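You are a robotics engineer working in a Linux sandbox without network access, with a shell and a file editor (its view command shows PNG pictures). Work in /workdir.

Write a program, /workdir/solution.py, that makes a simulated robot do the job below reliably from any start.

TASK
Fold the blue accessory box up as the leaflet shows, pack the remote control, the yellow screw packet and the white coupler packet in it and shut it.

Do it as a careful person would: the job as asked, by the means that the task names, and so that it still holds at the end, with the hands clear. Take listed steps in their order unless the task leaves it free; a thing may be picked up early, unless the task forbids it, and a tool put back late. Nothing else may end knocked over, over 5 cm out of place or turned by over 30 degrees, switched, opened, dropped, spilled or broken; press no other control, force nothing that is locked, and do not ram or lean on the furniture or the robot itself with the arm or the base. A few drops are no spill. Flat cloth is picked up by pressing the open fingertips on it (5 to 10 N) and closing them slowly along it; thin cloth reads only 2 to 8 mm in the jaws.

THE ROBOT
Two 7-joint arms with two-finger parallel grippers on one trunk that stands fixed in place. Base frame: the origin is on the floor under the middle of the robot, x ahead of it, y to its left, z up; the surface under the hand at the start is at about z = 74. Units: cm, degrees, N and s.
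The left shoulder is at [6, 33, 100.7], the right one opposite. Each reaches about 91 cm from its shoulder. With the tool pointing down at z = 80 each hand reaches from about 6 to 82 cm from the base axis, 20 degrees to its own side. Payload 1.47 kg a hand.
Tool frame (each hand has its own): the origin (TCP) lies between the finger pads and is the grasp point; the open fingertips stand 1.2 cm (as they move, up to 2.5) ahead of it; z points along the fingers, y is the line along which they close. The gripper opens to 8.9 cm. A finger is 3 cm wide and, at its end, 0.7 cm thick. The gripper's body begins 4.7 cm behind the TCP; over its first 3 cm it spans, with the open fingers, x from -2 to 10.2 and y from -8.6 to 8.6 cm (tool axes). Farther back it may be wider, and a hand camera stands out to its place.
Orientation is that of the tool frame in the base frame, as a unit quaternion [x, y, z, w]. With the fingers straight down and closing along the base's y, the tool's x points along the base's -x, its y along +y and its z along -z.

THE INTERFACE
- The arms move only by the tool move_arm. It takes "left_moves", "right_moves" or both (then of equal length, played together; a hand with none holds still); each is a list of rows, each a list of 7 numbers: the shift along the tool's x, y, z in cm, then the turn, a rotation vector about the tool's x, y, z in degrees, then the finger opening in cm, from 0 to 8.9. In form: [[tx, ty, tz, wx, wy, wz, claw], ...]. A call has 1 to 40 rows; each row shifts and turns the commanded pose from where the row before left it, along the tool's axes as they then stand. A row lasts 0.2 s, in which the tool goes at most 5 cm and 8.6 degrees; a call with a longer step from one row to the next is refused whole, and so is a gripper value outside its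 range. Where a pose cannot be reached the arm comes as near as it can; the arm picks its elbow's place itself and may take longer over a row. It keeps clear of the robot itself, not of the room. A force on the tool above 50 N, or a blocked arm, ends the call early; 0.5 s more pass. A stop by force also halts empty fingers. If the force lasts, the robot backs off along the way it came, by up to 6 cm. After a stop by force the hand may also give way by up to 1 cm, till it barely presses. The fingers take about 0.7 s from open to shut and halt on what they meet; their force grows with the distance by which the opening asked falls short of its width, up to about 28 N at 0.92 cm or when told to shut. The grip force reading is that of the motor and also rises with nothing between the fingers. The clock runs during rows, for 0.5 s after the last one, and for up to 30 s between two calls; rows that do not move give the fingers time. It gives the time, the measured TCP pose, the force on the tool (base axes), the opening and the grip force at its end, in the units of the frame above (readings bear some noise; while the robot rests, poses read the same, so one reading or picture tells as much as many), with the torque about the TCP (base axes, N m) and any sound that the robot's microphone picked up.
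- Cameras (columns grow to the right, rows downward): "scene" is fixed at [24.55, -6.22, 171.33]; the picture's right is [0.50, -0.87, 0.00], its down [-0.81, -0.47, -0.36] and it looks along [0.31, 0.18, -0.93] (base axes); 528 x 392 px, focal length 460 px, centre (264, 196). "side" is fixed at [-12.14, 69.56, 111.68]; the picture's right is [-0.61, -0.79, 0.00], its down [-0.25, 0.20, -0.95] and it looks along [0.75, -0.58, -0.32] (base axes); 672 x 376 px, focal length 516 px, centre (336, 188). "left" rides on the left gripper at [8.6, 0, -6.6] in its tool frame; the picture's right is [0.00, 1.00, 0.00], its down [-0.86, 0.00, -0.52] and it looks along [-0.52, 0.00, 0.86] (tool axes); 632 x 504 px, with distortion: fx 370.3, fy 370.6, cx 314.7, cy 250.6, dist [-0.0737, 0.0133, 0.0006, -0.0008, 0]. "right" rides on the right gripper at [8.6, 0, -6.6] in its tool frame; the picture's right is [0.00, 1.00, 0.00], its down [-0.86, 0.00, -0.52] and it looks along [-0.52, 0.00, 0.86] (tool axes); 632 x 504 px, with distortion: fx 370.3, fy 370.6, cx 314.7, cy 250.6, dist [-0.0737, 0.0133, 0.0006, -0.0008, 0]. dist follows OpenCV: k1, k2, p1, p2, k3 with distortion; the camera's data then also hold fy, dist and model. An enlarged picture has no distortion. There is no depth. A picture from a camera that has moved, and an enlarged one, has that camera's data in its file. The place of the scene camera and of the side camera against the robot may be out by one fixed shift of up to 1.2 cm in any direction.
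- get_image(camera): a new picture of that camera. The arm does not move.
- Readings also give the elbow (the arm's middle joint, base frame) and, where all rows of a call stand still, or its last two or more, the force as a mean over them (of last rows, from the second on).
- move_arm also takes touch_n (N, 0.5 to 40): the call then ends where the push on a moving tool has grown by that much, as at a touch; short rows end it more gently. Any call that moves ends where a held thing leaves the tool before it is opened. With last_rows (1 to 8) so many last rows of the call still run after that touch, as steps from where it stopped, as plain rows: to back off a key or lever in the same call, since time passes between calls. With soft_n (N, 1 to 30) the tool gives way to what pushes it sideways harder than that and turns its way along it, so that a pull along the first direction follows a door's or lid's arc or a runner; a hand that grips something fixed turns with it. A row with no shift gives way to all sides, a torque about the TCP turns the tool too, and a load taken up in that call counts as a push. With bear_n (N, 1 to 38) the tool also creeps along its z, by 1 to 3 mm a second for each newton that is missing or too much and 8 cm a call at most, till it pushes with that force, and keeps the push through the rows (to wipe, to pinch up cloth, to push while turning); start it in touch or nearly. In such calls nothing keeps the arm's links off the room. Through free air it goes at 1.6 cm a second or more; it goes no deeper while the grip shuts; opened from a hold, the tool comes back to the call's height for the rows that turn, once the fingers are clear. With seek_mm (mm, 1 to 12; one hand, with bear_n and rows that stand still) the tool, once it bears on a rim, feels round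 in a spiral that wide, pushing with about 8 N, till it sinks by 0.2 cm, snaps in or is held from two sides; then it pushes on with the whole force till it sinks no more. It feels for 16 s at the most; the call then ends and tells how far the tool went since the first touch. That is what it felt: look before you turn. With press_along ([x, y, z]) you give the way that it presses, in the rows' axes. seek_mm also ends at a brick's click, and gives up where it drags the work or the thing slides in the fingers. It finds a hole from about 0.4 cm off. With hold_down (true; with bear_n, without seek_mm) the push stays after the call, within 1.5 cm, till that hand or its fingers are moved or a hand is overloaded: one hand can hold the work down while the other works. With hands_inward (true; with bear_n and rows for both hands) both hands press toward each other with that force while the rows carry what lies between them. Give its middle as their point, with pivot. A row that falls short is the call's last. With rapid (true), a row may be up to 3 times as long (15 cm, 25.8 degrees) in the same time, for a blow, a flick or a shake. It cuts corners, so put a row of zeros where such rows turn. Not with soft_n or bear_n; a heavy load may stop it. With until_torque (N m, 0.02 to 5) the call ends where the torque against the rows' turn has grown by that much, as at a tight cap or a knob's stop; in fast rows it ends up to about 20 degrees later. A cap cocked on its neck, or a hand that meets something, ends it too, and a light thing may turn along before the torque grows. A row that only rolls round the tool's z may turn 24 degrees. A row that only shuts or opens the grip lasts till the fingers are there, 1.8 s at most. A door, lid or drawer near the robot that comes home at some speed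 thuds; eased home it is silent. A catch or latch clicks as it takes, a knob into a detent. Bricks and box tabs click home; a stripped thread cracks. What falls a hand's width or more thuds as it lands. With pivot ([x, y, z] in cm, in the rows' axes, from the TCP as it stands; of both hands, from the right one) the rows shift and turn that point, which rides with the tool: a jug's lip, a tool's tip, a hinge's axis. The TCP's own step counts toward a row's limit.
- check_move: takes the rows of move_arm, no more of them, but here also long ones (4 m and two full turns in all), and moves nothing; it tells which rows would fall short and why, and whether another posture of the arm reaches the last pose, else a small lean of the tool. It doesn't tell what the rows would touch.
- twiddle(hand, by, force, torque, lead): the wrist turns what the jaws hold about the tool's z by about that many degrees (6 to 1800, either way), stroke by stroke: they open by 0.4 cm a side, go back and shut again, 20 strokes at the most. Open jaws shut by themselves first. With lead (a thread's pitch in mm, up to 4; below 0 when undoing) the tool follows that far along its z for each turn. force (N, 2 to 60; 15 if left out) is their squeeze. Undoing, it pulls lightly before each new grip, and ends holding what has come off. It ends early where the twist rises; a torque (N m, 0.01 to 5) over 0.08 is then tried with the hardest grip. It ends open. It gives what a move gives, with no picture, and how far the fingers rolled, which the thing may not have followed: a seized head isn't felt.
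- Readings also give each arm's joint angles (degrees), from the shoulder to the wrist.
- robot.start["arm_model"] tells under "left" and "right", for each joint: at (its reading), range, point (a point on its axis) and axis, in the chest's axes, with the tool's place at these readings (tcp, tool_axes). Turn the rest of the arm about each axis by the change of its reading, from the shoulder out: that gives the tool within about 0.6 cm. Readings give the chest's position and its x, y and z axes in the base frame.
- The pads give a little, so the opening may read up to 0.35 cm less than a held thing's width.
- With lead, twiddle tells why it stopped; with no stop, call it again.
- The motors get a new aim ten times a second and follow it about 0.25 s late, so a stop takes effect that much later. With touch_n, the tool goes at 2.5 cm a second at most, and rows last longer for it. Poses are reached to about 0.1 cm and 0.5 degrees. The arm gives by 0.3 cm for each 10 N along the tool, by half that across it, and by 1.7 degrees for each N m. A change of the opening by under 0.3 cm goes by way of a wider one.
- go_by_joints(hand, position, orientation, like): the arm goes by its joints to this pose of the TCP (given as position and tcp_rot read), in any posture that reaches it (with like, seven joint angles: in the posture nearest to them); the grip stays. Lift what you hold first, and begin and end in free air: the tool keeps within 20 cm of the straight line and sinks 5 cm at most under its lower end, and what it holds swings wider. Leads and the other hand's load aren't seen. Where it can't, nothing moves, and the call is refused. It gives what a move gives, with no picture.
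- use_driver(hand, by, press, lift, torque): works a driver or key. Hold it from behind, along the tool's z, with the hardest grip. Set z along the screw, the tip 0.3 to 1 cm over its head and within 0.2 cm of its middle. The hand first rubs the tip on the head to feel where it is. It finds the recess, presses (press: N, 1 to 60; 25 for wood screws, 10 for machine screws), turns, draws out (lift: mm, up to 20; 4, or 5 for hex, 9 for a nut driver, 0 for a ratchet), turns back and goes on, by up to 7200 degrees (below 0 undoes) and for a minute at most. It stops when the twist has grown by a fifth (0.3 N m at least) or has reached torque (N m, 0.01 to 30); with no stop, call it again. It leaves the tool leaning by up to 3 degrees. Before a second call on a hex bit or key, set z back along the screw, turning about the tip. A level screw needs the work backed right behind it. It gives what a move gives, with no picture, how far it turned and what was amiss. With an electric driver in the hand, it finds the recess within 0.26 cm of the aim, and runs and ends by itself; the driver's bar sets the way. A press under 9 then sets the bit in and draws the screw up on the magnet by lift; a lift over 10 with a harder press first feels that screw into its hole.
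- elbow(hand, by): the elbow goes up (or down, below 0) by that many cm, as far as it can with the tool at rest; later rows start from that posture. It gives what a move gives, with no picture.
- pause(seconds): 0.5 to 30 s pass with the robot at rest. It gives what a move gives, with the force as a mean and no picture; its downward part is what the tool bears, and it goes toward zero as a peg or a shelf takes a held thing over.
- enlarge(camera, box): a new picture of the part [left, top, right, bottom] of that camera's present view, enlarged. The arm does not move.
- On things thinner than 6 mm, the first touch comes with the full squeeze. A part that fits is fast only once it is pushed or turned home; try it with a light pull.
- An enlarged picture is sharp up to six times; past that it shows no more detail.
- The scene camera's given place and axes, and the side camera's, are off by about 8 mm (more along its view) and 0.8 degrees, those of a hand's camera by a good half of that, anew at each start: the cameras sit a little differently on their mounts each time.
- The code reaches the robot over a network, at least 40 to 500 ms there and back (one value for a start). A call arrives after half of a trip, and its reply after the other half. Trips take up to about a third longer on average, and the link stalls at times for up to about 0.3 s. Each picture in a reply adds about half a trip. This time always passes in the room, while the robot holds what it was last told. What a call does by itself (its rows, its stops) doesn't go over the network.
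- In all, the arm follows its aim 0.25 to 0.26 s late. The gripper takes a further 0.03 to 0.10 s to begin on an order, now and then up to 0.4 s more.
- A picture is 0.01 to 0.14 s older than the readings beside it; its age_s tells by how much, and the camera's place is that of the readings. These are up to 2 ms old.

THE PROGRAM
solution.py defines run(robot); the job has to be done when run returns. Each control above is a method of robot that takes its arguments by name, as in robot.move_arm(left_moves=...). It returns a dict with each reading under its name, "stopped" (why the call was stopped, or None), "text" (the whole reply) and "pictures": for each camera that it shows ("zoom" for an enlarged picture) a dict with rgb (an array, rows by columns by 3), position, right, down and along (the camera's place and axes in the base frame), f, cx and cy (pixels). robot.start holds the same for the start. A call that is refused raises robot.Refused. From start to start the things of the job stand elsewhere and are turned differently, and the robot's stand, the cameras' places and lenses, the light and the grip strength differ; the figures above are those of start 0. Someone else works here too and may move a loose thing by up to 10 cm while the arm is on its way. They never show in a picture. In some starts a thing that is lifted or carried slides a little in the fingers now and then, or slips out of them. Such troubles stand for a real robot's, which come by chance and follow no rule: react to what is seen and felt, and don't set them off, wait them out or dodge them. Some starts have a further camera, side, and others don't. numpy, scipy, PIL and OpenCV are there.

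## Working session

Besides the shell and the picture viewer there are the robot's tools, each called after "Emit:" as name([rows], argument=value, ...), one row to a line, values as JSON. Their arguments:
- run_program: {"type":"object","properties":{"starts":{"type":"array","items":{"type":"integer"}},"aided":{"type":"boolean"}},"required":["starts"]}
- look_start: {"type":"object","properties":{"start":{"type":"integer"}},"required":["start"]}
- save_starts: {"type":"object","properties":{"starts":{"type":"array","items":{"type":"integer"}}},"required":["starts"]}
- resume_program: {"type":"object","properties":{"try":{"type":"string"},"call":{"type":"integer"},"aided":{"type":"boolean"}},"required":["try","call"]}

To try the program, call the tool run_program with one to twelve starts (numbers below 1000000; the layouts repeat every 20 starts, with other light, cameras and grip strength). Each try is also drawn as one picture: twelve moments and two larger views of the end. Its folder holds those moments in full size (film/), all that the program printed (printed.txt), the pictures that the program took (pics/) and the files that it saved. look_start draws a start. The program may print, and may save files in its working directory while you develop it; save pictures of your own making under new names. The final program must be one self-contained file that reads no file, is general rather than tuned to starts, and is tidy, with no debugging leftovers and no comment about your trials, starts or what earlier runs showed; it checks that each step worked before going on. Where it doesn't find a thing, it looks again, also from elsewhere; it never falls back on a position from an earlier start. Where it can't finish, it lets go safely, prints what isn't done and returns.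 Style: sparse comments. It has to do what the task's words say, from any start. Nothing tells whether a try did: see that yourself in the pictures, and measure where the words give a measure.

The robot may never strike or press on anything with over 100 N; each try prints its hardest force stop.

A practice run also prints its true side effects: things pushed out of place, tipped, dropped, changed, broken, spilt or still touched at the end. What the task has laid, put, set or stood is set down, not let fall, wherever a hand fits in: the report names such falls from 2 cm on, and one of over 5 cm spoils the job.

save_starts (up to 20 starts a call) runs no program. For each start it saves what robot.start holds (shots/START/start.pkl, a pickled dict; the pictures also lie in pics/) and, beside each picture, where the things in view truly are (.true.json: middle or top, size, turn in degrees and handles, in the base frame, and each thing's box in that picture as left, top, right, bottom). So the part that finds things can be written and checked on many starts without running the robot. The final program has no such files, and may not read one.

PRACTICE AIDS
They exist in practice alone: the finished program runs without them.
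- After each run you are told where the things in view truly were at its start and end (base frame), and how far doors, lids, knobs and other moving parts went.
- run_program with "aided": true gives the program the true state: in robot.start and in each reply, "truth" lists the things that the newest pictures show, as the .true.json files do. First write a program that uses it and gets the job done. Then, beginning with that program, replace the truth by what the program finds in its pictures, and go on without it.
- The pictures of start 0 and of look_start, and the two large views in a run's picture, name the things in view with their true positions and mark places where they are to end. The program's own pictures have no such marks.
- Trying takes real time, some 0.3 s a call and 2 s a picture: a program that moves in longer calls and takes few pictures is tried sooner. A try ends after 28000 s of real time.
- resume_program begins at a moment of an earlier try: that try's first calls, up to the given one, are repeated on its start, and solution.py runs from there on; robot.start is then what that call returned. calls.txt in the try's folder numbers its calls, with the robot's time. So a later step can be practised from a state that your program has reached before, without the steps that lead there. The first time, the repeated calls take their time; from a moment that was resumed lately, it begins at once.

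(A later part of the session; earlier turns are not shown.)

Emit:
run_program(starts=[141,142,143,144,145,146,148,149,151,152,156,158])

```text
start 141: the program ran to its end; ended at 821 s after 372 calls; force stops 0; side effects: none; picture: runs/063_start141/film.png
truly, at the start (base frame, cm): blue accessory box middle [41.1, 15.6, 74.1], turned -85.0 degrees; remote control middle [71.6, -8.5, 75.8], turned -171.0 degrees; blue accessory box inside top [41.5, 15.7, 74.3], turned -85.0 degrees; yellow screw packet middle [64.3, -9.7, 75.8], turned -171.0 degrees; white coupler packet middle [56.8, -10.8, 75.8], turned -171.0 degrees; blue accessory box back wall middle [50.9, 16.4, 74.1], turned to -0.0 degrees (shut 90.0, open 0.0); blue accessory box left back ear middle [49.8, 28.6, 74.1], turned to 0.0 degrees (shut 90.0, open 0.0); blue accessory box left outer wall middle [40.0, 29.1, 74.1], turned to 0.0 degrees (shut 90.0, open 0.0); blue accessory box lid middle [60.5, 17.2, 74.1], turned to -0.0 degrees (shut 90.0, open 0.0); blue accessory box left wall top middle [39.7, 33.1, 74.1], turned to 0.0 degrees (shut 90.0, open 0.0); blue accessory box front wall middle [31.3, 14.9, 74.1], turned to 0.0 degrees (shut 90.0, open 0.0); blue accessory box right back ear middle [51.7, 4.2, 74.1], turned to 0.0 degrees (shut 90.0, open 0.0); blue accessory box left lid wing middle [59.6, 28.6, 74.1], turned to 0.0 degrees (shut 90.0, open 0.0); blue accessory box right outer wall middle [42.1, 2.2, 74.1], turned to 0.0 degrees (shut 90.0, open 0.0); blue accessory box left front ear middle [30.5, 27.1, 74.1], turned to -0.0 degrees (shut 90.0, open 0.0); blue accessory box left inner wall middle [39.4, 37.0, 74.1], turned to 0.0 degrees (shut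 90.0, open 0.0)
truly, at the end (base frame, cm): blue accessory box middle [42.4, 14.7, 74.1], turned -93.0 degrees; remote control middle [42.7, 14.5, 75.1], turned 87.0 degrees; blue accessory box inside top [42.8, 14.7, 74.3], turned -93.0 degrees; yellow screw packet middle [43.0, 20.2, 75.1], turned 83.0 degrees; white coupler packet middle [42.3, 8.7, 75.1], turned 88.0 degrees; red t-shirt middle [42.0, -37.0, 77.3]; grey washing basket middle [43.0, -37.6, 76.0], turned -90.0 degrees; blue accessory box left wall top middle [42.8, 24.2, 81.4], turned to 90.5 degrees (shut 90.0, open 0.0); blue accessory box left front ear middle [39.4, 24.3, 77.7], turned to 89.5 degrees (shut 90.0, open 0.0); blue accessory box left outer wall middle [42.8, 24.5, 77.8], turned to 89.6 degrees (shut 90.0, open 0.0); blue accessory box left lid wing middle [42.9, 23.4, 78.5], turned to 89.2 degrees (shut 90.0, open 0.0); blue accessory box left inner wall middle [42.8, 23.8, 77.8], turned to 89.0 degrees (shut 90.0, open 0.0); blue accessory box left back ear middle [46.1, 24.0, 77.6], turned to 89.6 degrees (shut 90.0, open 0.0); blue accessory box lid middle [42.4, 14.7, 81.3], turned to 90.7 degrees (shut 90.0, open 0.0); blue accessory box tuck flap middle [36.5, 15.0, 77.8], turned to 89.0 degrees (shut 90.0, open 0.0); blue accessory box front wall middle [36.2, 15.0, 77.8], turned to 89.3 degrees (shut 90.0, open 0.0)
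truly, parts that move: blue accessory box back wall turns from 90 (shut) to 0 (open) degrees: -0 at the start, -0.1 to 136.5 on the way, 91 at the end; blue accessory box left back ear turns from 90 (shut) to 0 (open) degrees: 0 at the start, -0.2 to 150.5 on the way, 89.6 at the end; blue accessory box left outer wall turns from 90 (shut) to 0 (open) degrees: 0 at the start, -1.3 to 90.3 on the way, 89.6 at the end; blue accessory box lid turns from 90 (shut) to 0 (open) degrees: -0 at the start, -3.3 to 90.7 on the way, 90.7 at the end; blue accessory box left wall top turns from 90 (shut) to 0 (open) degrees: 0 at the start, 0 to 99.6 on the way, 90.5 at the end; blue accessory box front wall turns from 90 (shut) to 0 (open) degrees: 0 at the start, -25.1 to 135.8 on the way, 89.3 at the end; blue accessory box right back ear turns from 90 (shut) to 0 (open) degrees: 0 at the start, 0 to 152.1 on the way, 89.6 at the end; blue accessory box left lid wing turns from 90 (shut) to 0 (open) degrees: 0 at the start, 0 to 163.2 on the way, 89.2 at the end
The box is folded, packed and shut.

start 142: the program ran to its end; ended at 868 s after 401 calls; force stops 1, the hardest at 55 N; side effects: none; picture: runs/063_start142/film.png
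truly, at the start (base frame, cm): blue accessory box middle [48.9, 7.8, 74.1], turned -87.0 degrees; remote control middle [65.3, -12.4, 75.8], turned -89.0 degrees; blue accessory box inside top [49.3, 7.8, 74.3], turned -87.0 degrees; yellow screw packet middle [65.4, -19.8, 75.8], turned -89.0 degrees; white coupler packet middle [65.5, -27.3, 75.8], turned -89.0 degrees; blue accessory box front wall middle [39.1, 7.3, 74.1], turned to 0.0 degrees (shut 90.0, open 0.0); blue accessory box left front ear middle [38.6, 19.6, 74.1], turned to -0.0 degrees (shut 90.0, open 0.0); blue accessory box left outer wall middle [48.2, 21.2, 74.1], turned to 0.0 degrees (shut 90.0, open 0.0); blue accessory box left wall top middle [48.0, 25.2, 74.1], turned to 0.0 degrees (shut 90.0, open 0.0); blue accessory box back wall middle [58.7, 8.2, 74.1], turned to -0.0 degrees (shut 90.0, open 0.0); blue accessory box left back ear middle [57.9, 20.4, 74.1], turned to 0.0 degrees (shut 90.0, open 0.0); blue accessory box left inner wall middle [47.9, 29.1, 74.1], turned to 0.0 degrees (shut 90.0, open 0.0); blue accessory box right front ear middle [39.8, -4.9, 74.1], turned to -0.0 degrees (shut 90.0, open 0.0); blue accessory box right outer wall middle [49.5, -5.7, 74.1], turned to 0.0 degrees (shut 90.0, open 0.0); blue accessory box right inner wall middle [49.9, -13.6, 74.1], turned to 0.0 degrees (shut 90.0, open 0.0); blue accessory box right back ear middle [59.1, -4.0, 74.1], turned to 0.0 degrees (shut 90.0, open 0.0)
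truly, at the end (base frame, cm): blue accessory box middle [46.9, 13.9, 74.1], turned -88.0 degrees; remote control middle [47.4, 13.7, 75.1], turned -88.0 degrees; blue accessory box inside top [47.3, 13.9, 74.3], turned -88.0 degrees; yellow screw packet middle [46.5, 19.5, 75.1], turned -88.0 degrees; white coupler packet middle [47.1, 8.0, 75.1], turned -87.0 degrees; red t-shirt middle [47.0, -47.0, 77.3]; blue accessory box left wall top middle [46.6, 23.4, 81.4], turned to 93.0 degrees (shut 90.0, open 0.0); grey washing basket middle [48.0, -47.6, 76.0], turned -90.0 degrees; blue accessory box left front ear middle [43.2, 23.3, 77.7], turned to 89.6 degrees (shut 90.0, open 0.0); blue accessory box left outer wall middle [46.6, 23.8, 77.8], turned to 89.6 degrees (shut 90.0, open 0.0); blue accessory box left lid wing middle [46.6, 22.6, 78.8], turned to 89.1 degrees (shut 90.0, open 0.0); blue accessory box left inner wall middle [46.6, 23.0, 77.8], turned to 86.4 degrees (shut 90.0, open 0.0); blue accessory box left back ear middle [49.9, 23.5, 77.6], turned to 89.6 degrees (shut 90.0, open 0.0); goods board middle [64.4, -19.9, 74.5], turned -89.0 degrees; blue accessory box lid middle [47.0, 13.9, 81.6], turned to 87.9 degrees (shut 90.0, open 0.0); blue accessory box tuck flap middle [41.0, 13.7, 78.4], turned to 91.8 degrees (shut 90.0, open 0.0)
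truly, parts that move: blue accessory box front wall turns from 90 (shut) to 0 (open) degrees: 0 at the start, -25.3 to 135.1 on the way, 89.3 at the end; blue accessory box left front ear turns from 90 (shut) to 0 (open) degrees: -0 at the start, -1.1 to 168.3 on the way, 89.6 at the end; blue accessory box left outer wall turns from 90 (shut) to 0 (open) degrees: 0 at the start, -1.2 to 90.3 on the way, 89.6 at the end; blue accessory box left wall top turns from 90 (shut) to 0 (open) degrees: 0 at the start, 0 to 99.6 on the way, 93 at the end; blue accessory box back wall turns from 90 (shut) to 0 (open) degrees: -0 at the start, -0.1 to 136.5 on the way, 91 at the end; blue accessory box left back ear turns from 90 (shut) to 0 (open) degrees: 0 at the start, -0.4 to 154.8 on the way, 89.6 at the end; blue accessory box left inner wall turns from 90 (shut) to 0 (open) degrees: 0 at the start, 0 to 100 on the way, 86.4 at the end; blue accessory box right front ear turns from 90 (shut) to 0 (open) degrees: -0 at the start, -6.1 to 164.2 on the way, 89.5 at the end
The box is folded, packed and shut.

start 143: the program ran to its end; ended at 856 s after 376 calls; force stops 0; side effects: none; picture: runs/063_start143/film.png
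truly, at the start (base frame, cm): blue accessory box middle [34.6, 18.3, 74.1], turned -74.0 degrees; remote control middle [68.5, -3.4, 75.8], turned 178.0 degrees; blue accessory box inside top [35.0, 18.4, 74.3], turned -74.0 degrees; yellow screw packet middle [61.1, -3.2, 75.8], turned 178.0 degrees; white coupler packet middle [53.6, -2.9, 75.8], turned 178.0 degrees; red t-shirt middle [37.0, -32.0, 77.3]; blue accessory box right inner wall middle [40.4, -2.3, 74.1], turned to 0.0 degrees (shut 90.0, open 0.0); grey washing basket middle [38.0, -32.6, 76.0], turned -90.0 degrees; blue accessory box right wall top middle [39.3, 1.4, 74.1], turned to 0.0 degrees (shut 90.0, open 0.0); blue accessory box left back ear middle [40.7, 32.7, 74.1], turned to 0.0 degrees (shut 90.0, open 0.0); blue accessory box left outer wall middle [31.0, 31.3, 74.1], turned to 0.0 degrees (shut 90.0, open 0.0); blue accessory box back wall middle [44.1, 20.9, 74.1], turned to -0.0 degrees (shut 90.0, open 0.0); blue accessory box right outer wall middle [38.3, 5.3, 74.1], turned to 0.0 degrees (shut 90.0, open 0.0); goods board middle [61.1, -2.2, 74.5], turned 178.0 degrees; blue accessory box left wall top middle [30.0, 35.1, 74.1], turned to 0.0 degrees (shut 90.0, open 0.0); blue accessory box left lid wing middle [50.3, 34.5, 74.1], turned to 0.0 degrees (shut 90.0, open 0.0)
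truly, at the end (base frame, cm): blue accessory box middle [41.9, 15.0, 74.1], turned -90.0 degrees; remote control middle [42.2, 15.0, 75.1], turned 90.0 degrees; blue accessory box inside top [42.3, 15.0, 74.3], turned -90.0 degrees; yellow screw packet middle [42.0, 20.7, 75.1], turned 90.0 degrees; white coupler packet middle [42.0, 9.2, 75.1], turned 90.0 degrees; red t-shirt middle [37.0, -32.0, 77.3]; grey washing basket middle [38.0, -32.6, 76.0], turned -90.0 degrees; blue accessory box left wall top middle [42.0, 24.5, 81.4], turned to 91.7 degrees (shut 90.0, open 0.0); blue accessory box left outer wall middle [42.0, 24.9, 77.8], turned to 89.6 degrees (shut 90.0, open 0.0); blue accessory box left lid wing middle [42.0, 23.8, 78.8], turned to 89.2 degrees (shut 90.0, open 0.0); blue accessory box left front ear middle [38.6, 24.6, 77.7], turned to 89.5 degrees (shut 90.0, open 0.0); blue accessory box left inner wall middle [42.0, 24.2, 77.8], turned to 87.7 degrees (shut 90.0, open 0.0); blue accessory box left back ear middle [45.3, 24.5, 77.6], turned to 89.6 degrees (shut 90.0, open 0.0); blue accessory box lid middle [41.9, 15.0, 81.5], turned to 88.5 degrees (shut 90.0, open 0.0); blue accessory box tuck flap middle [36.0, 15.1, 78.2], turned to 91.1 degrees (shut 90.0, open 0.0); folded teal t-shirt middle [70.5, -32.4, 76.9], turned -89.0 degrees
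truly, parts that move: blue accessory box right inner wall turns from 90 (shut) to 0 (open) degrees: 0 at the start, 0 to 110 on the way, 88.1 at the end; blue accessory box right wall top turns from 90 (shut) to 0 (open) degrees: 0 at the start, 0 to 99.2 on the way, 91.4 at the end; blue accessory box left back ear turns from 90 (shut) to 0 (open) degrees: 0 at the start, -0.2 to 153.1 on the way, 89.6 at the end; blue accessory box left outer wall turns from 90 (shut) to 0 (open) degrees: 0 at the start, -1.2 to 90.3 on the way, 89.6 at the end; blue accessory box back wall turns from 90 (shut) to 0 (open) degrees: -0 at the start, -0.1 to 136.4 on the way, 91 at the end; blue accessory box right outer wall turns from 90 (shut) to 0 (open) degrees: 0 at the start, -0.9 to 90.3 on the way, 89.6 at the end; blue accessory box left wall top turns from 90 (shut) to 0 (open) degrees: 0 at the start, 0 to 99.2 on the way, 91.7 at the end; blue accessory box left lid wing turns from 90 (shut) to 0 (open) degrees: 0 at the start, 0 to 163.3 on the way, 89.2 at the end
The box is folded, packed and shut.

start 144: the program ran to its end; ended at 891 s after 358 calls; force stops 1, the hardest at 52 N; side effects: none; picture: runs/063_start144/film.png
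truly, at the start (base frame, cm): blue accessory box middle [35.6, 15.0, 74.1], turned -90.0 degrees; remote control middle [56.0, -8.4, 75.8], turned -90.0 degrees; blue accessory box inside top [36.0, 15.0, 74.3], turned -90.0 degrees; yellow screw packet middle [56.0, -15.8, 75.8], turned -90.0 degrees; white coupler packet middle [56.0, -23.3, 75.8], turned -90.0 degrees; blue accessory box back wall middle [45.4, 14.9, 74.1], turned to -0.0 degrees (shut 90.0, open 0.0); blue accessory box left back ear middle [45.4, 27.2, 74.1], turned to 0.0 degrees (shut 90.0, open 0.0); goods board middle [55.0, -15.8, 74.5], turned -90.0 degrees; blue accessory box lid middle [55.1, 14.9, 74.1], turned to -0.0 degrees (shut 90.0, open 0.0); blue accessory box right back ear middle [45.2, 2.7, 74.1], turned to 0.0 degrees (shut 90.0, open 0.0); blue accessory box left outer wall middle [35.7, 28.5, 74.1], turned to 0.0 degrees (shut 90.0, open 0.0); blue accessory box left lid wing middle [55.1, 26.3, 74.1], turned to 0.0 degrees (shut 90.0, open 0.0); blue accessory box right outer wall middle [35.6, 1.5, 74.1], turned to 0.0 degrees (shut 90.0, open 0.0); red t-shirt middle [37.0, -42.0, 77.3]; blue accessory box right lid wing middle [55.0, 3.5, 74.1], turned to 0.0 degrees (shut 90.0, open 0.0); blue accessory box front wall middle [25.9, 15.1, 74.1], turned to 0.0 degrees (shut 90.0, open 0.0)
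truly, at the end (base frame, cm): blue accessory box middle [39.8, 14.8, 74.1], turned -91.0 degrees; remote control middle [40.1, 14.9, 75.1], turned -91.0 degrees; blue accessory box inside top [40.2, 14.8, 74.3], turned -91.0 degrees; yellow screw packet middle [40.4, 20.4, 75.1], turned -95.0 degrees; white coupler packet middle [39.8, 9.6, 75.1], turned -88.0 degrees; red t-shirt middle [37.0, -42.0, 77.3]; blue accessory box left wall top middle [40.0, 24.3, 81.4], turned to 91.7 degrees (shut 90.0, open 0.0); grey washing basket middle [38.0, -42.6, 76.0], turned -90.0 degrees; blue accessory box left outer wall middle [40.0, 24.6, 77.8], turned to 89.6 degrees (shut 90.0, open 0.0); blue accessory box left lid wing middle [40.0, 23.5, 78.7], turned to 89.2 degrees (shut 90.0, open 0.0); blue accessory box left front ear middle [36.5, 24.4, 77.8], turned to 89.6 degrees (shut 90.0, open 0.0); blue accessory box left inner wall middle [40.0, 23.9, 77.8], turned to 87.7 degrees (shut 90.0, open 0.0); blue accessory box left back ear middle [43.3, 24.2, 77.6], turned to 89.6 degrees (shut 90.0, open 0.0); goods board middle [55.0, -15.8, 74.5], turned -90.0 degrees; teal t-shirt middle [62.4, 55.1, 77.2]; blue accessory box lid middle [39.8, 14.8, 81.4], turned to 89.3 degrees (shut 90.0, open 0.0)
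truly, parts that move: blue accessory box back wall turns from 90 (shut) to 0 (open) degrees: -0 at the start, -0.1 to 136.5 on the way, 91 at the end; blue accessory box left back ear turns from 90 (shut) to 0 (open) degrees: 0 at the start, -0.2 to 153.4 on the way, 89.6 at the end; blue accessory box lid turns from 90 (shut) to 0 (open) degrees: -0 at the start, -4.5 to 89.3 on the way, 89.3 at the end; blue accessory box right back ear turns from 90 (shut) to 0 (open) degrees: 0 at the start, 0 to 152.4 on the way, 89.6 at the end; blue accessory box left outer wall turns from 90 (shut) to 0 (open) degrees: 0 at the start, -1.3 to 90.3 on the way, 89.6 at the end; blue accessory box left lid wing turns from 90 (shut) to 0 (open) degrees: 0 at the start, 0 to 162 on the way, 89.2 at the end; blue accessory box right outer wall turns from 90 (shut) to 0 (open) degrees: 0 at the start, -0.7 to 90.3 on the way, 89.6 at the end; blue accessory box right lid wing turns from 90 (shut) to 0 (open) degrees: 0 at the start, -0.9 to 165.1 on the way, 89.2 at the end
The box is folded, packed and shut.

start 145: the program ran to its end; ended at 910 s after 371 calls; force stops 1, the hardest at 51 N; side effects: none; picture: runs/063_start145/film.png
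truly, at the start (base frame, cm): blue accessory box middle [34.3, 21.5, 74.1], turned -68.0 degrees; remote control middle [58.0, 2.5, 75.8], turned -85.0 degrees; blue accessory box inside top [34.7, 21.7, 74.3], turned -68.0 degrees; yellow screw packet middle [58.7, -4.8, 75.8], turned -85.0 degrees; white coupler packet middle [59.3, -12.3, 75.8], turned -85.0 degrees; blue accessory box right inner wall middle [42.3, 1.7, 74.1], turned to 0.0 degrees (shut 90.0, open 0.0); goods board middle [57.7, -4.9, 74.5], turned -85.0 degrees; blue accessory box right wall top middle [40.8, 5.3, 74.1], turned to 0.0 degrees (shut 90.0, open 0.0); blue accessory box back wall middle [43.4, 25.2, 74.1], turned to -0.0 degrees (shut 90.0, open 0.0); blue accessory box left back ear middle [38.7, 36.5, 74.1], turned to 0.0 degrees (shut 90.0, open 0.0); blue accessory box right outer wall middle [39.4, 9.0, 74.1], turned to 0.0 degrees (shut 90.0, open 0.0); blue accessory box left outer wall middle [29.3, 34.0, 74.1], turned to 0.0 degrees (shut 90.0, open 0.0); red t-shirt middle [37.0, -32.0, 77.3]; blue accessory box left wall top middle [27.8, 37.7, 74.1], turned to 0.0 degrees (shut 90.0, open 0.0); blue accessory box right front ear middle [29.9, 6.5, 74.1], turned to -0.0 degrees (shut 90.0, open 0.0); blue accessory box front wall middle [25.2, 17.9, 74.1], turned to 0.0 degrees (shut 90.0, open 0.0)
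truly, at the end (base frame, cm): blue accessory box middle [42.4, 14.5, 74.1], turned -91.0 degrees; remote control middle [42.8, 14.7, 75.1], turned -91.0 degrees; blue accessory box inside top [42.8, 14.5, 74.3], turned -91.0 degrees; yellow screw packet middle [42.9, 20.3, 75.1], turned -91.0 degrees; white coupler packet middle [42.4, 9.1, 75.1], turned -90.0 degrees; red t-shirt middle [37.0, -32.0, 77.3]; grey washing basket middle [38.0, -32.6, 76.0], turned -90.0 degrees; blue accessory box left wall top middle [42.5, 24.0, 81.4], turned to 91.6 degrees (shut 90.0, open 0.0); blue accessory box left outer wall middle [42.5, 24.3, 77.8], turned to 89.6 degrees (shut 90.0, open 0.0); blue accessory box left front ear middle [39.1, 24.0, 77.7], turned to 89.6 degrees (shut 90.0, open 0.0); blue accessory box left lid wing middle [42.5, 23.2, 78.8], turned to 89.2 degrees (shut 90.0, open 0.0); blue accessory box left inner wall middle [42.5, 23.6, 77.8], turned to 87.9 degrees (shut 90.0, open 0.0); blue accessory box left back ear middle [45.8, 24.0, 77.6], turned to 89.6 degrees (shut 90.0, open 0.0); blue accessory box lid middle [42.4, 14.5, 81.5], turned to 88.3 degrees (shut 90.0, open 0.0); folded teal t-shirt middle [70.5, -32.4, 76.9], turned -89.0 degrees; blue accessory box tuck flap middle [36.5, 14.5, 78.3], turned to 91.3 degrees (shut 90.0, open 0.0)
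truly, parts that move: blue accessory box right inner wall turns from 90 (shut) to 0 (open) degrees: 0 at the start, -0.5 to 109.9 on the way, 88.9 at the end; blue accessory box right wall top turns from 90 (shut) to 0 (open) degrees: 0 at the start, -0.7 to 99.6 on the way, 90.5 at the end; blue accessory box back wall turns from 90 (shut) to 0 (open) degrees: -0 at the start, -0.1 to 136.6 on the way, 91 at the end; blue accessory box left back ear turns from 90 (shut) to 0 (open) degrees: 0 at the start, -0.3 to 151.3 on the way, 89.6 at the end; blue accessory box right outer wall turns from 90 (shut) to 0 (open) degrees: 0 at the start, -1.2 to 90.3 on the way, 89.6 at the end; blue accessory box left outer wall turns from 90 (shut) to 0 (open) degrees: 0 at the start, -1.3 to 90.3 on the way, 89.6 at the end; blue accessory box left wall top turns from 90 (shut) to 0 (open) degrees: 0 at the start, 0 to 98.5 on the way, 91.6 at the end; blue accessory box right front ear turns from 90 (shut) to 0 (open) degrees: -0 at the start, -7.1 to 164.7 on the way, 89.5 at the end
The box is folded, packed and shut.

start 146: the program ran to its end; ended at 861 s after 388 calls; force stops 0; side effects: none; picture: runs/063_start146/film.png
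truly, at the start (base frame, cm): blue accessory box middle [47.3, 22.8, 74.1], turned -74.0 degrees; remote control middle [73.4, 7.6, 75.8], turned -85.0 degrees; blue accessory box inside top [47.7, 22.9, 74.3], turned -74.0 degrees; yellow screw packet middle [74.0, 0.3, 75.8], turned -85.0 degrees; white coupler packet middle [74.6, -7.2, 75.8], turned -85.0 degrees; blue accessory box front wall middle [37.9, 20.0, 74.1], turned to 0.0 degrees (shut 90.0, open 0.0); blue accessory box left front ear middle [34.5, 31.8, 74.1], turned to -0.0 degrees (shut 90.0, open 0.0); blue accessory box left outer wall middle [43.5, 35.7, 74.1], turned to 0.0 degrees (shut 90.0, open 0.0); blue accessory box left wall top middle [42.4, 39.5, 74.1], turned to 0.0 degrees (shut 90.0, open 0.0); blue accessory box right front ear middle [41.4, 8.3, 74.1], turned to -0.0 degrees (shut 90.0, open 0.0); blue accessory box right inner wall middle [53.3, 2.2, 74.1], turned to 0.0 degrees (shut 90.0, open 0.0); blue accessory box left inner wall middle [41.3, 43.3, 74.1], turned to 0.0 degrees (shut 90.0, open 0.0); blue accessory box right wall top middle [52.2, 6.0, 74.1], turned to 0.0 degrees (shut 90.0, open 0.0); blue accessory box left back ear middle [53.1, 37.2, 74.1], turned to 0.0 degrees (shut 90.0, open 0.0); blue accessory box back wall middle [56.7, 25.5, 74.1], turned to -0.0 degrees (shut 90.0, open 0.0); blue accessory box right outer wall middle [51.1, 9.8, 74.1], turned to 0.0 degrees (shut 90.0, open 0.0)
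truly, at the end (base frame, cm): blue accessory box middle [45.3, 14.9, 74.1], turned -90.0 degrees; remote control middle [45.7, 15.0, 75.1], turned -90.0 degrees; blue accessory box inside top [45.7, 14.9, 74.3], turned -90.0 degrees; yellow screw packet middle [45.4, 20.2, 75.1], turned -91.0 degrees; white coupler packet middle [45.5, 9.6, 75.1], turned -90.0 degrees; red t-shirt middle [52.0, -27.0, 77.3]; grey washing basket middle [53.0, -27.6, 76.0], turned -90.0 degrees; blue accessory box left wall top middle [45.3, 24.4, 81.4], turned to 91.0 degrees (shut 90.0, open 0.0); blue accessory box left front ear middle [41.9, 24.4, 77.7], turned to 89.5 degrees (shut 90.0, open 0.0); blue accessory box left outer wall middle [45.3, 24.7, 77.8], turned to 89.6 degrees (shut 90.0, open 0.0); blue accessory box left lid wing middle [45.4, 23.6, 78.5], turned to 89.2 degrees (shut 90.0, open 0.0); blue accessory box left inner wall middle [45.3, 24.0, 77.8], turned to 88.4 degrees (shut 90.0, open 0.0); blue accessory box left back ear middle [48.6, 24.4, 77.6], turned to 89.6 degrees (shut 90.0, open 0.0); blue accessory box lid middle [45.3, 14.9, 81.2], turned to 91.0 degrees (shut 90.0, open 0.0); blue accessory box front wall middle [39.1, 14.9, 77.8], turned to 89.2 degrees (shut 90.0, open 0.0); blue accessory box tuck flap middle [39.4, 14.9, 77.7], turned to 88.6 degrees (shut 90.0, open 0.0)
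truly, parts that move: blue accessory box front wall turns from 90 (shut) to 0 (open) degrees: 0 at the start, -24.5 to 134.3 on the way, 89.2 at the end; blue accessory box left front ear turns from 90 (shut) to 0 (open) degrees: -0 at the start, -0.3 to 163.1 on the way, 89.5 at the end; blue accessory box left outer wall turns from 90 (shut) to 0 (open) degrees: 0 at the start, -1.2 to 90.3 on the way, 89.6 at the end; blue accessory box left wall top turns from 90 (shut) to 0 (open) degrees: 0 at the start, 0 to 98.4 on the way, 91 at the end; blue accessory box right front ear turns from 90 (shut) to 0 (open) degrees: -0 at the start, -7.7 to 168.8 on the way, 89.6 at the end; blue accessory box right inner wall turns from 90 (shut) to 0 (open) degrees: 0 at the start, 0 to 109.8 on the way, 86.9 at the end; blue accessory box left inner wall turns from 90 (shut) to 0 (open) degrees: 0 at the start, 0 to 109.7 on the way, 88.4 at the end; blue accessory box right wall top turns from 90 (shut) to 0 (open) degrees: 0 at the start, 0 to 99.4 on the way, 92.5 at the end
The box is folded, packed and shut.

start 148: the program ran to its end; ended at 893 s after 375 calls; force stops 0; side effects: none; picture: runs/063_start148/film.png
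truly, at the start (base frame, cm): blue accessory box middle [48.3, 26.6, 74.1], turned -94.0 degrees; remote control middle [66.0, 1.6, 75.8], turned -90.0 degrees; blue accessory box inside top [48.7, 26.6, 74.3], turned -94.0 degrees; yellow screw packet middle [66.0, -5.8, 75.8], turned -90.0 degrees; white coupler packet middle [66.0, -13.3, 75.8], turned -90.0 degrees; red t-shirt middle [47.0, -32.0, 77.3]; grey washing basket middle [48.0, -32.6, 76.0], turned -90.0 degrees; blue accessory box right inner wall middle [46.9, 5.2, 74.1], turned to 0.0 degrees (shut 90.0, open 0.0); blue accessory box front wall middle [38.6, 27.2, 74.1], turned to 0.0 degrees (shut 90.0, open 0.0); goods board middle [65.0, -5.8, 74.5], turned -90.0 degrees; blue accessory box left outer wall middle [49.2, 40.1, 74.1], turned to 0.0 degrees (shut 90.0, open 0.0); blue accessory box left front ear middle [39.4, 39.5, 74.1], turned to -0.0 degrees (shut 90.0, open 0.0); blue accessory box right wall top middle [47.2, 9.1, 74.1], turned to 0.0 degrees (shut 90.0, open 0.0); blue accessory box back wall middle [58.1, 26.0, 74.1], turned to -0.0 degrees (shut 90.0, open 0.0); blue accessory box left wall top middle [49.4, 44.0, 74.1], turned to 0.0 degrees (shut 90.0, open 0.0); blue accessory box left back ear middle [58.7, 38.2, 74.1], turned to 0.0 degrees (shut 90.0, open 0.0)
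truly, at the end (base frame, cm): blue accessory box middle [46.4, 15.0, 74.1], turned -91.0 degrees; remote control middle [46.6, 15.0, 75.1], turned -91.0 degrees; blue accessory box inside top [46.8, 15.0, 74.3], turned -91.0 degrees; yellow screw packet middle [46.2, 20.8, 75.1], turned -91.0 degrees; white coupler packet middle [46.4, 9.5, 75.1], turned -90.0 degrees; red t-shirt middle [47.0, -32.0, 77.3]; grey washing basket middle [48.0, -32.6, 76.0], turned -90.0 degrees; blue accessory box left wall top middle [46.5, 24.5, 81.4], turned to 92.7 degrees (shut 90.0, open 0.0); blue accessory box left front ear middle [43.0, 24.5, 77.7], turned to 89.6 degrees (shut 90.0, open 0.0); blue accessory box left outer wall middle [46.5, 24.9, 77.8], turned to 89.6 degrees (shut 90.0, open 0.0); blue accessory box left lid wing middle [46.5, 23.7, 78.6], turned to 89.2 degrees (shut 90.0, open 0.0); blue accessory box left inner wall middle [46.4, 24.1, 77.8], turned to 86.7 degrees (shut 90.0, open 0.0); blue accessory box left back ear middle [49.8, 24.5, 77.6], turned to 89.6 degrees (shut 90.0, open 0.0); blue accessory box lid middle [46.4, 15.0, 81.3], turned to 90.1 degrees (shut 90.0, open 0.0); blue accessory box tuck flap middle [40.5, 15.1, 77.9], turned to 89.6 degrees (shut 90.0, open 0.0); blue accessory box front wall middle [40.2, 15.1, 77.8], turned to 89.3 degrees (shut 90.0, open 0.0)
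truly, parts that move: blue accessory box right inner wall turns from 90 (shut) to 0 (open) degrees: 0 at the start, 0 to 110.2 on the way, 89.6 at the end; blue accessory box front wall turns from 90 (shut) to 0 (open) degrees: 0 at the start, -26.1 to 135.1 on the way, 89.3 at the end; blue accessory box left outer wall turns from 90 (shut) to 0 (open) degrees: 0 at the start, -1.3 to 90.3 on the way, 89.6 at the end; blue accessory box left front ear turns from 90 (shut) to 0 (open) degrees: -0 at the start, -1.1 to 166.5 on the way, 89.6 at the end; blue accessory box right wall top turns from 90 (shut) to 0 (open) degrees: 0 at the start, 0 to 99.6 on the way, 89.8 at the end; blue accessory box back wall turns from 90 (shut) to 0 (open) degrees: -0 at the start, -0.1 to 136.7 on the way, 91 at the end; blue accessory box left wall top turns from 90 (shut) to 0 (open) degrees: 0 at the start, 0 to 98.9 on the way, 92.7 at the end; blue accessory box left back ear turns from 90 (shut) to 0 (open) degrees: 0 at the start, -0.3 to 151.6 on the way, 89.6 at the end
The box is folded, packed and shut.

start 149: the program ran to its end; ended at 818 s after 371 calls; force stops 0; side effects: none; picture: runs/063_start149/film.png
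truly, at the start (base frame, cm): blue accessory box middle [53.2, 9.9, 74.1], turned -93.0 degrees; remote control middle [65.0, -19.2, 75.8], turned -8.0 degrees; blue accessory box inside top [53.6, 9.9, 74.3], turned -93.0 degrees; yellow screw packet middle [72.3, -20.3, 75.8], turned -8.0 degrees; white coupler packet middle [79.7, -21.3, 75.8], turned -8.0 degrees; blue accessory box front wall middle [43.5, 10.4, 74.1], turned to 0.0 degrees (shut 90.0, open 0.0); blue accessory box left front ear middle [44.2, 22.7, 74.1], turned to -0.0 degrees (shut 90.0, open 0.0); blue accessory box left outer wall middle [54.0, 23.4, 74.1], turned to 0.0 degrees (shut 90.0, open 0.0); blue accessory box right inner wall middle [52.1, -11.5, 74.1], turned to 0.0 degrees (shut 90.0, open 0.0); blue accessory box left wall top middle [54.2, 27.4, 74.1], turned to 0.0 degrees (shut 90.0, open 0.0); blue accessory box right front ear middle [42.9, -1.8, 74.1], turned to -0.0 degrees (shut 90.0, open 0.0); blue accessory box right wall top middle [52.3, -7.5, 74.1], turned to 0.0 degrees (shut 90.0, open 0.0); blue accessory box left inner wall middle [54.4, 31.3, 74.1], turned to 0.0 degrees (shut 90.0, open 0.0); blue accessory box back wall middle [63.0, 9.4, 74.1], turned to -0.0 degrees (shut 90.0, open 0.0); blue accessory box right outer wall middle [52.5, -3.6, 74.1], turned to 0.0 degrees (shut 90.0, open 0.0); blue accessory box left back ear middle [63.5, 21.6, 74.1], turned to 0.0 degrees (shut 90.0, open 0.0)
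truly, at the end (base frame, cm): blue accessory box middle [51.3, 14.5, 74.1], turned -90.0 degrees; remote control middle [51.6, 14.2, 75.1], turned -90.0 degrees; blue accessory box inside top [51.7, 14.5, 74.3], turned -90.0 degrees; yellow screw packet middle [51.8, 20.0, 75.1], turned -93.0 degrees; white coupler packet middle [51.6, 8.4, 75.1], turned -90.0 degrees; red t-shirt middle [52.0, -47.0, 77.3]; blue accessory box left wall top middle [51.2, 24.1, 81.4], turned to 92.6 degrees (shut 90.0, open 0.0); blue accessory box left front ear middle [47.8, 24.0, 77.7], turned to 89.6 degrees (shut 90.0, open 0.0); blue accessory box left outer wall middle [51.2, 24.4, 77.8], turned to 89.6 degrees (shut 90.0, open 0.0); grey washing basket middle [53.0, -47.6, 76.0], turned -90.0 degrees; blue accessory box left lid wing middle [51.3, 23.3, 78.6], turned to 89.2 degrees (shut 90.0, open 0.0); blue accessory box left inner wall middle [51.2, 23.7, 77.8], turned to 86.8 degrees (shut 90.0, open 0.0); blue accessory box left back ear middle [54.5, 24.1, 77.6], turned to 89.6 degrees (shut 90.0, open 0.0); blue accessory box lid middle [51.3, 14.5, 81.4], turned to 89.7 degrees (shut 90.0, open 0.0); blue accessory box tuck flap middle [45.4, 14.5, 78.0], turned to 89.9 degrees (shut 90.0, open 0.0); blue accessory box front wall middle [45.1, 14.5, 77.8], turned to 89.2 degrees (shut 90.0, open 0.0)
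truly, parts that move: blue accessory box front wall turns from 90 (shut) to 0 (open) degrees: 0 at the start, -24.5 to 134.3 on the way, 89.2 at the end; blue accessory box left front ear turns from 90 (shut) to 0 (open) degrees: -0 at the start, -0.2 to 168.8 on the way, 89.6 at the end; blue accessory box left outer wall turns from 90 (shut) to 0 (open) degrees: 0 at the start, -1 to 90.3 on the way, 89.6 at the end; blue accessory box right inner wall turns from 90 (shut) to 0 (open) degrees: 0 at the start, 0 to 109.6 on the way, 87.3 at the end; blue accessory box left wall top turns from 90 (shut) to 0 (open) degrees: 0 at the start, 0 to 99.6 on the way, 92.6 at the end; blue accessory box right front ear turns from 90 (shut) to 0 (open) degrees: -0 at the start, -7.8 to 165.7 on the way, 89.5 at the end; blue accessory box right wall top turns from 90 (shut) to 0 (open) degrees: 0 at the start, 0 to 99.2 on the way, 92.2 at the end; blue accessory box left inner wall turns from 90 (shut) to 0 (open) degrees: 0 at the start, 0 to 107.2 on the way, 86.8 at the end
The box is folded, packed and shut.

start 151: the program ran to its end; ended at 987 s after 396 calls; force stops 0; side effects: none; picture: runs/063_start151/film.png
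truly, at the start (base frame, cm): blue accessory box middle [47.9, 16.6, 74.1], turned -85.0 degrees; remote control middle [66.0, -8.4, 75.8], turned -90.0 degrees; blue accessory box inside top [48.3, 16.7, 74.3], turned -85.0 degrees; yellow screw packet middle [66.0, -15.8, 75.8], turned -90.0 degrees; white coupler packet middle [66.0, -23.3, 75.8], turned -90.0 degrees; blue accessory box front wall middle [38.2, 15.7, 74.1], turned to 0.0 degrees (shut 90.0, open 0.0); blue accessory box left front ear middle [37.1, 28.0, 74.1], turned to -0.0 degrees (shut 90.0, open 0.0); red t-shirt middle [47.0, -42.0, 77.3]; blue accessory box left outer wall middle [46.7, 30.1, 74.1], turned to 0.0 degrees (shut 90.0, open 0.0); blue accessory box right inner wall middle [49.9, -4.7, 74.1], turned to 0.0 degrees (shut 90.0, open 0.0); blue accessory box left wall top middle [46.3, 34.0, 74.1], turned to 0.0 degrees (shut 90.0, open 0.0); grey washing basket middle [48.0, -42.6, 76.0], turned -90.0 degrees; blue accessory box back wall middle [57.7, 17.5, 74.1], turned to -0.0 degrees (shut 90.0, open 0.0); blue accessory box right front ear middle [39.4, 3.5, 74.1], turned to -0.0 degrees (shut 90.0, open 0.0); blue accessory box left back ear middle [56.4, 29.7, 74.1], turned to 0.0 degrees (shut 90.0, open 0.0); blue accessory box right wall top middle [49.5, -0.8, 74.1], turned to 0.0 degrees (shut 90.0, open 0.0)
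truly, at the end (base frame, cm): blue accessory box middle [45.9, 14.8, 74.1], turned -94.0 degrees; remote control middle [46.3, 14.8, 75.1], turned -93.0 degrees; blue accessory box inside top [46.3, 14.8, 74.3], turned -94.0 degrees; yellow screw packet middle [46.2, 20.7, 75.1], turned -93.0 degrees; white coupler packet middle [45.7, 9.0, 75.1], turned -94.0 degrees; red t-shirt middle [47.0, -42.0, 77.3]; blue accessory box left wall top middle [46.5, 24.3, 81.4], turned to 91.7 degrees (shut 90.0, open 0.0); grey washing basket middle [48.0, -42.6, 76.0], turned -90.0 degrees; blue accessory box left front ear middle [43.0, 24.5, 77.8], turned to 89.6 degrees (shut 90.0, open 0.0); blue accessory box left lid wing middle [46.4, 23.5, 78.8], turned to 89.2 degrees (shut 90.0, open 0.0); blue accessory box left outer wall middle [46.5, 24.6, 77.8], turned to 89.6 degrees (shut 90.0, open 0.0); blue accessory box left inner wall middle [46.5, 23.9, 77.8], turned to 87.7 degrees (shut 90.0, open 0.0); blue accessory box left back ear middle [49.8, 24.1, 77.6], turned to 89.6 degrees (shut 90.0, open 0.0); blue accessory box lid middle [45.9, 14.8, 81.5], turned to 88.1 degrees (shut 90.0, open 0.0); blue accessory box tuck flap middle [40.0, 15.2, 78.3], turned to 91.4 degrees (shut 90.0, open 0.0); blue accessory box front wall middle [39.7, 15.2, 77.8], turned to 88.1 degrees (shut 90.0, open 0.0)
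truly, parts that move: blue accessory box front wall turns from 90 (shut) to 0 (open) degrees: 0 at the start, -24.8 to 135.3 on the way, 88.1 at the end; blue accessory box left front ear turns from 90 (shut) to 0 (open) degrees: -0 at the start, -1.3 to 170.1 on the way, 89.6 at the end; blue accessory box left outer wall turns from 90 (shut) to 0 (open) degrees: 0 at the start, -1 to 90.3 on the way, 89.6 at the end; blue accessory box right inner wall turns from 90 (shut) to 0 (open) degrees: 0 at the start, 0 to 109.9 on the way, 88.3 at the end; blue accessory box left wall top turns from 90 (shut) to 0 (open) degrees: 0 at the start, 0 to 99.6 on the way, 91.7 at the end; blue accessory box back wall turns from 90 (shut) to 0 (open) degrees: -0 at the start, -0.1 to 136.3 on the way, 91 at the end; blue accessory box right front ear turns from 90 (shut) to 0 (open) degrees: -0 at the start, -7.6 to 172 on the way, 89.6 at the end; blue accessory box left back ear turns from 90 (shut) to 0 (open) degrees: 0 at the start, -0.2 to 151.2 on the way, 89.6 at the end
The box is folded, packed and shut.

start 152: the program ran to its end; ended at 899 s after 383 calls; force stops 0; side effects: none; picture: runs/063_start152/film.png
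truly, at the start (base frame, cm): blue accessory box middle [46.1, 20.2, 74.1], turned -104.0 degrees; remote control middle [61.0, -3.4, 75.8], turned -90.0 degrees; blue accessory box inside top [46.4, 20.1, 74.3], turned -104.0 degrees; yellow screw packet middle [61.0, -10.8, 75.8], turned -90.0 degrees; white coupler packet middle [61.0, -18.3, 75.8], turned -90.0 degrees; blue accessory box left outer wall middle [49.4, 33.3, 74.1], turned to 0.0 degrees (shut 90.0, open 0.0); blue accessory box left front ear middle [39.7, 34.4, 74.1], turned to -0.0 degrees (shut 90.0, open 0.0); blue accessory box left wall top middle [50.4, 37.1, 74.1], turned to 0.0 degrees (shut 90.0, open 0.0); blue accessory box front wall middle [36.6, 22.6, 74.1], turned to 0.0 degrees (shut 90.0, open 0.0); blue accessory box left back ear middle [58.4, 29.7, 74.1], turned to 0.0 degrees (shut 90.0, open 0.0); blue accessory box left inner wall middle [51.3, 40.9, 74.1], turned to 0.0 degrees (shut 90.0, open 0.0); blue accessory box right inner wall middle [40.8, -0.6, 74.1], turned to 0.0 degrees (shut 90.0, open 0.0); blue accessory box back wall middle [55.6, 17.8, 74.1], turned to -0.0 degrees (shut 90.0, open 0.0); goods board middle [60.0, -10.8, 74.5], turned -90.0 degrees; red t-shirt middle [42.0, -37.0, 77.3]; blue accessory box right wall top middle [41.8, 3.2, 74.1], turned to 0.0 degrees (shut 90.0, open 0.0)
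truly, at the end (base frame, cm): blue accessory box middle [44.1, 14.6, 74.1], turned -94.0 degrees; remote control middle [44.5, 14.6, 75.1], turned -94.0 degrees; blue accessory box inside top [44.5, 14.6, 74.3], turned -94.0 degrees; yellow screw packet middle [45.2, 20.3, 75.1], turned -99.0 degrees; white coupler packet middle [44.5, 8.9, 75.1], turned -92.0 degrees; red t-shirt middle [42.0, -37.0, 77.3]; grey washing basket middle [43.0, -37.6, 76.0], turned -90.0 degrees; blue accessory box left wall top middle [44.8, 24.1, 81.4], turned to 90.5 degrees (shut 90.0, open 0.0); blue accessory box left front ear middle [41.3, 24.3, 77.7], turned to 89.5 degrees (shut 90.0, open 0.0); blue accessory box left lid wing middle [44.6, 23.3, 78.9], turned to 89.1 degrees (shut 90.0, open 0.0); blue accessory box left outer wall middle [44.8, 24.4, 77.8], turned to 89.6 degrees (shut 90.0, open 0.0); blue accessory box left inner wall middle [44.7, 23.7, 77.8], turned to 89.0 degrees (shut 90.0, open 0.0); blue accessory box left back ear middle [48.1, 23.8, 77.6], turned to 89.6 degrees (shut 90.0, open 0.0); blue accessory box lid middle [44.1, 14.6, 81.6], turned to 87.6 degrees (shut 90.0, open 0.0); blue accessory box tuck flap middle [38.2, 15.0, 78.4], turned to 92.1 degrees (shut 90.0, open 0.0); goods board middle [60.0, -10.8, 74.5], turned -90.0 degrees
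truly, parts that move: blue accessory box left outer wall turns from 90 (shut) to 0 (open) degrees: 0 at the start, -1.3 to 90.3 on the way, 89.6 at the end; blue accessory box left front ear turns from 90 (shut) to 0 (open) degrees: -0 at the start, -1.7 to 166 on the way, 89.5 at the end; blue accessory box left wall top turns from 90 (shut) to 0 (open) degrees: 0 at the start, 0 to 98.7 on the way, 90.5 at the end; blue accessory box front wall turns from 90 (shut) to 0 (open) degrees: 0 at the start, -26.4 to 135.6 on the way, 89.3 at the end; blue accessory box left back ear turns from 90 (shut) to 0 (open) degrees: 0 at the start, -0.3 to 150.4 on the way, 89.6 at the end; blue accessory box left inner wall turns from 90 (shut) to 0 (open) degrees: 0 at the start, 0 to 110.5 on the way, 89 at the end; blue accessory box right inner wall turns from 90 (shut) to 0 (open) degrees: 0 at the start, 0 to 110.2 on the way, 88.6 at the end; blue accessory box back wall turns from 90 (shut) to 0 (open) degrees: -0 at the start, -0.1 to 136.7 on the way, 91 at the end
The box is folded, packed and shut.

start 156: the program ran to its end; ended at 824 s after 370 calls; force stops 0; side effects: none; picture: runs/063_start156/film.png
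truly, at the start (base frame, cm): blue accessory box middle [46.0, 14.9, 74.1], turned -101.0 degrees; remote control middle [69.0, -8.0, 75.8], turned -88.0 degrees; blue accessory box inside top [46.4, 14.9, 74.3], turned -101.0 degrees; yellow screw packet middle [69.3, -15.4, 75.8], turned -88.0 degrees; white coupler packet middle [69.6, -22.9, 75.8], turned -88.0 degrees; blue accessory box front wall middle [36.4, 16.8, 74.1], turned to 0.0 degrees (shut 90.0, open 0.0); blue accessory box right inner wall middle [42.0, -6.1, 74.1], turned to 0.0 degrees (shut 90.0, open 0.0); blue accessory box left front ear middle [38.8, 28.8, 74.1], turned to -0.0 degrees (shut 90.0, open 0.0); blue accessory box left outer wall middle [48.5, 28.2, 74.1], turned to 0.0 degrees (shut 90.0, open 0.0); blue accessory box back wall middle [55.6, 13.1, 74.1], turned to -0.0 degrees (shut 90.0, open 0.0); blue accessory box right front ear middle [34.2, 4.7, 74.1], turned to -0.0 degrees (shut 90.0, open 0.0); blue accessory box right wall top middle [42.7, -2.2, 74.1], turned to 0.0 degrees (shut 90.0, open 0.0); blue accessory box left wall top middle [49.2, 32.1, 74.1], turned to 0.0 degrees (shut 90.0, open 0.0); blue accessory box right outer wall middle [43.4, 1.7, 74.1], turned to 0.0 degrees (shut 90.0, open 0.0); blue accessory box left back ear middle [57.8, 25.2, 74.1], turned to 0.0 degrees (shut 90.0, open 0.0); red t-shirt middle [47.0, -42.0, 77.3]
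truly, at the end (base frame, cm): blue accessory box middle [44.0, 14.9, 74.1], turned -92.0 degrees; remote control middle [44.4, 15.0, 75.1], turned -93.0 degrees; blue accessory box inside top [44.4, 14.9, 74.3], turned -92.0 degrees; yellow screw packet middle [44.3, 20.8, 75.1], turned -93.0 degrees; white coupler packet middle [44.2, 9.3, 75.1], turned -89.0 degrees; red t-shirt middle [47.0, -42.0, 77.3]; blue accessory box left wall top middle [44.4, 24.4, 81.5], turned to 90.2 degrees (shut 90.0, open 0.0); grey washing basket middle [48.0, -42.6, 76.0], turned -90.0 degrees; blue accessory box left front ear middle [41.0, 24.6, 77.7], turned to 89.6 degrees (shut 90.0, open 0.0); blue accessory box left outer wall middle [44.4, 24.8, 77.8], turned to 89.6 degrees (shut 90.0, open 0.0); blue accessory box left lid wing middle [44.4, 23.7, 78.7], turned to 89.2 degrees (shut 90.0, open 0.0); blue accessory box left inner wall middle [44.4, 24.1, 77.9], turned to 89.3 degrees (shut 90.0, open 0.0); blue accessory box left back ear middle [47.7, 24.3, 77.6], turned to 89.6 degrees (shut 90.0, open 0.0); blue accessory box lid middle [44.1, 14.9, 81.4], turned to 89.1 degrees (shut 90.0, open 0.0); blue accessory box tuck flap middle [38.1, 15.2, 78.1], turned to 90.5 degrees (shut 90.0, open 0.0); blue accessory box front wall middle [37.8, 15.2, 77.8], turned to 88.5 degrees (shut 90.0, open 0.0)
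truly, parts that move: blue accessory box front wall turns from 90 (shut) to 0 (open) degrees: 0 at the start, -24.1 to 134.4 on the way, 88.5 at the end; blue accessory box right inner wall turns from 90 (shut) to 0 (open) degrees: 0 at the start, 0 to 106.5 on the way, 87.1 at the end; blue accessory box left front ear turns from 90 (shut) to 0 (open) degrees: -0 at the start, -0.4 to 168.2 on the way, 89.6 at the end; blue accessory box left outer wall turns from 90 (shut) to 0 (open) degrees: 0 at the start, -1.1 to 90.3 on the way, 89.6 at the end; blue accessory box back wall turns from 90 (shut) to 0 (open) degrees: -0 at the start, -0.1 to 136.2 on the way, 91 at the end; blue accessory box right front ear turns from 90 (shut) to 0 (open) degrees: -0 at the start, -7 to 165.1 on the way, 89.5 at the end; blue accessory box right wall top turns from 90 (shut) to 0 (open) degrees: 0 at the start, 0 to 99.6 on the way, 92.3 at the end; blue accessory box left wall top turns from 90 (shut) to 0 (open) degrees: 0 at the start, 0 to 99.4 on the way, 90.2 at the end
The box is folded, packed and shut.

start 158: the program ran to its end; ended at 850 s after 360 calls; force stops 0; side effects: none; picture: runs/063_start158/film.png
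truly, at the start (base frame, cm): blue accessory box middle [36.8, 17.4, 74.1], turned -76.0 degrees; remote control middle [59.8, 2.0, 75.8], turned -93.0 degrees; blue accessory box inside top [37.2, 17.5, 74.3], turned -76.0 degrees; yellow screw packet middle [59.4, -5.4, 75.8], turned -93.0 degrees; white coupler packet middle [59.1, -12.9, 75.8], turned -93.0 degrees; blue accessory box back wall middle [46.4, 19.7, 74.1], turned to -0.0 degrees (shut 90.0, open 0.0); blue accessory box left back ear middle [43.3, 31.6, 74.1], turned to 0.0 degrees (shut 90.0, open 0.0); blue accessory box left lid wing middle [53.1, 33.1, 74.1], turned to 0.0 degrees (shut 90.0, open 0.0); blue accessory box lid middle [55.7, 22.0, 74.1], turned to -0.0 degrees (shut 90.0, open 0.0); blue accessory box left outer wall middle [33.7, 30.5, 74.1], turned to 0.0 degrees (shut 90.0, open 0.0); blue accessory box left wall top middle [32.7, 34.4, 74.1], turned to 0.0 degrees (shut 90.0, open 0.0); blue accessory box tuck flap middle [64.8, 24.1, 74.1], turned to -0.0 degrees (shut 90.0, open 0.0); blue accessory box right back ear middle [49.1, 7.7, 74.1], turned to 0.0 degrees (shut 90.0, open 0.0); blue accessory box right inner wall middle [41.9, -3.4, 74.1], turned to 0.0 degrees (shut 90.0, open 0.0); blue accessory box left inner wall middle [31.8, 38.2, 74.1], turned to 0.0 degrees (shut 90.0, open 0.0); blue accessory box right lid wing middle [58.5, 10.8, 74.1], turned to 0.0 degrees (shut 90.0, open 0.0)
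truly, at the end (base frame, cm): blue accessory box middle [42.4, 14.7, 74.1], turned -92.0 degrees; remote control middle [42.8, 14.6, 75.1], turned -92.0 degrees; blue accessory box inside top [42.8, 14.6, 74.3], turned -92.0 degrees; yellow screw packet middle [42.6, 20.2, 75.1], turned -92.0 degrees; white coupler packet middle [42.2, 9.2, 75.1], turned -90.0 degrees; red t-shirt middle [42.0, -32.0, 77.3]; grey washing basket middle [43.0, -32.6, 76.0], turned -90.0 degrees; blue accessory box left wall top middle [42.6, 24.2, 81.4], turned to 91.6 degrees (shut 90.0, open 0.0); blue accessory box left front ear middle [39.2, 24.3, 77.7], turned to 89.6 degrees (shut 90.0, open 0.0); blue accessory box left lid wing middle [42.6, 23.4, 78.8], turned to 89.1 degrees (shut 90.0, open 0.0); blue accessory box left outer wall middle [42.6, 24.5, 77.8], turned to 89.6 degrees (shut 90.0, open 0.0); blue accessory box left inner wall middle [42.6, 23.8, 77.8], turned to 87.8 degrees (shut 90.0, open 0.0); blue accessory box left back ear middle [46.0, 24.1, 77.6], turned to 89.6 degrees (shut 90.0, open 0.0); blue accessory box lid middle [42.4, 14.7, 81.5], turned to 88.0 degrees (shut 90.0, open 0.0); blue accessory box tuck flap middle [36.5, 14.8, 78.3], turned to 91.6 degrees (shut 90.0, open 0.0); blue accessory box front wall middle [36.2, 14.8, 77.8], turned to 88.9 degrees (shut 90.0, open 0.0)
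truly, parts that move: blue accessory box back wall turns from 90 (shut) to 0 (open) degrees: -0 at the start, -0.1 to 136.5 on the way, 91 at the end; blue accessory box left back ear turns from 90 (shut) to 0 (open) degrees: 0 at the start, -0.6 to 154.2 on the way, 89.6 at the end; blue accessory box left lid wing turns from 90 (shut) to 0 (open) degrees: 0 at the start, 0 to 159.8 on the way, 89.1 at the end; blue accessory box lid turns from 90 (shut) to 0 (open) degrees: -0 at the start, -3.4 to 88 on the way, 88 at the end; blue accessory box left outer wall turns from 90 (shut) to 0 (open) degrees: 0 at the start, -1.1 to 90.3 on the way, 89.6 at the end; blue accessory box left wall top turns from 90 (shut) to 0 (open) degrees: 0 at the start, 0 to 98.6 on the way, 91.6 at the end; blue accessory box tuck flap turns from 90 (shut) to 0 (open) degrees: -0 at the start, -0 to 118.1 on the way, 91.6 at the end; blue accessory box right back ear turns from 90 (shut) to 0 (open) degrees: 0 at the start, 0 to 152.4 on the way, 89.6 at the end
The box is folded, packed and shut.
```

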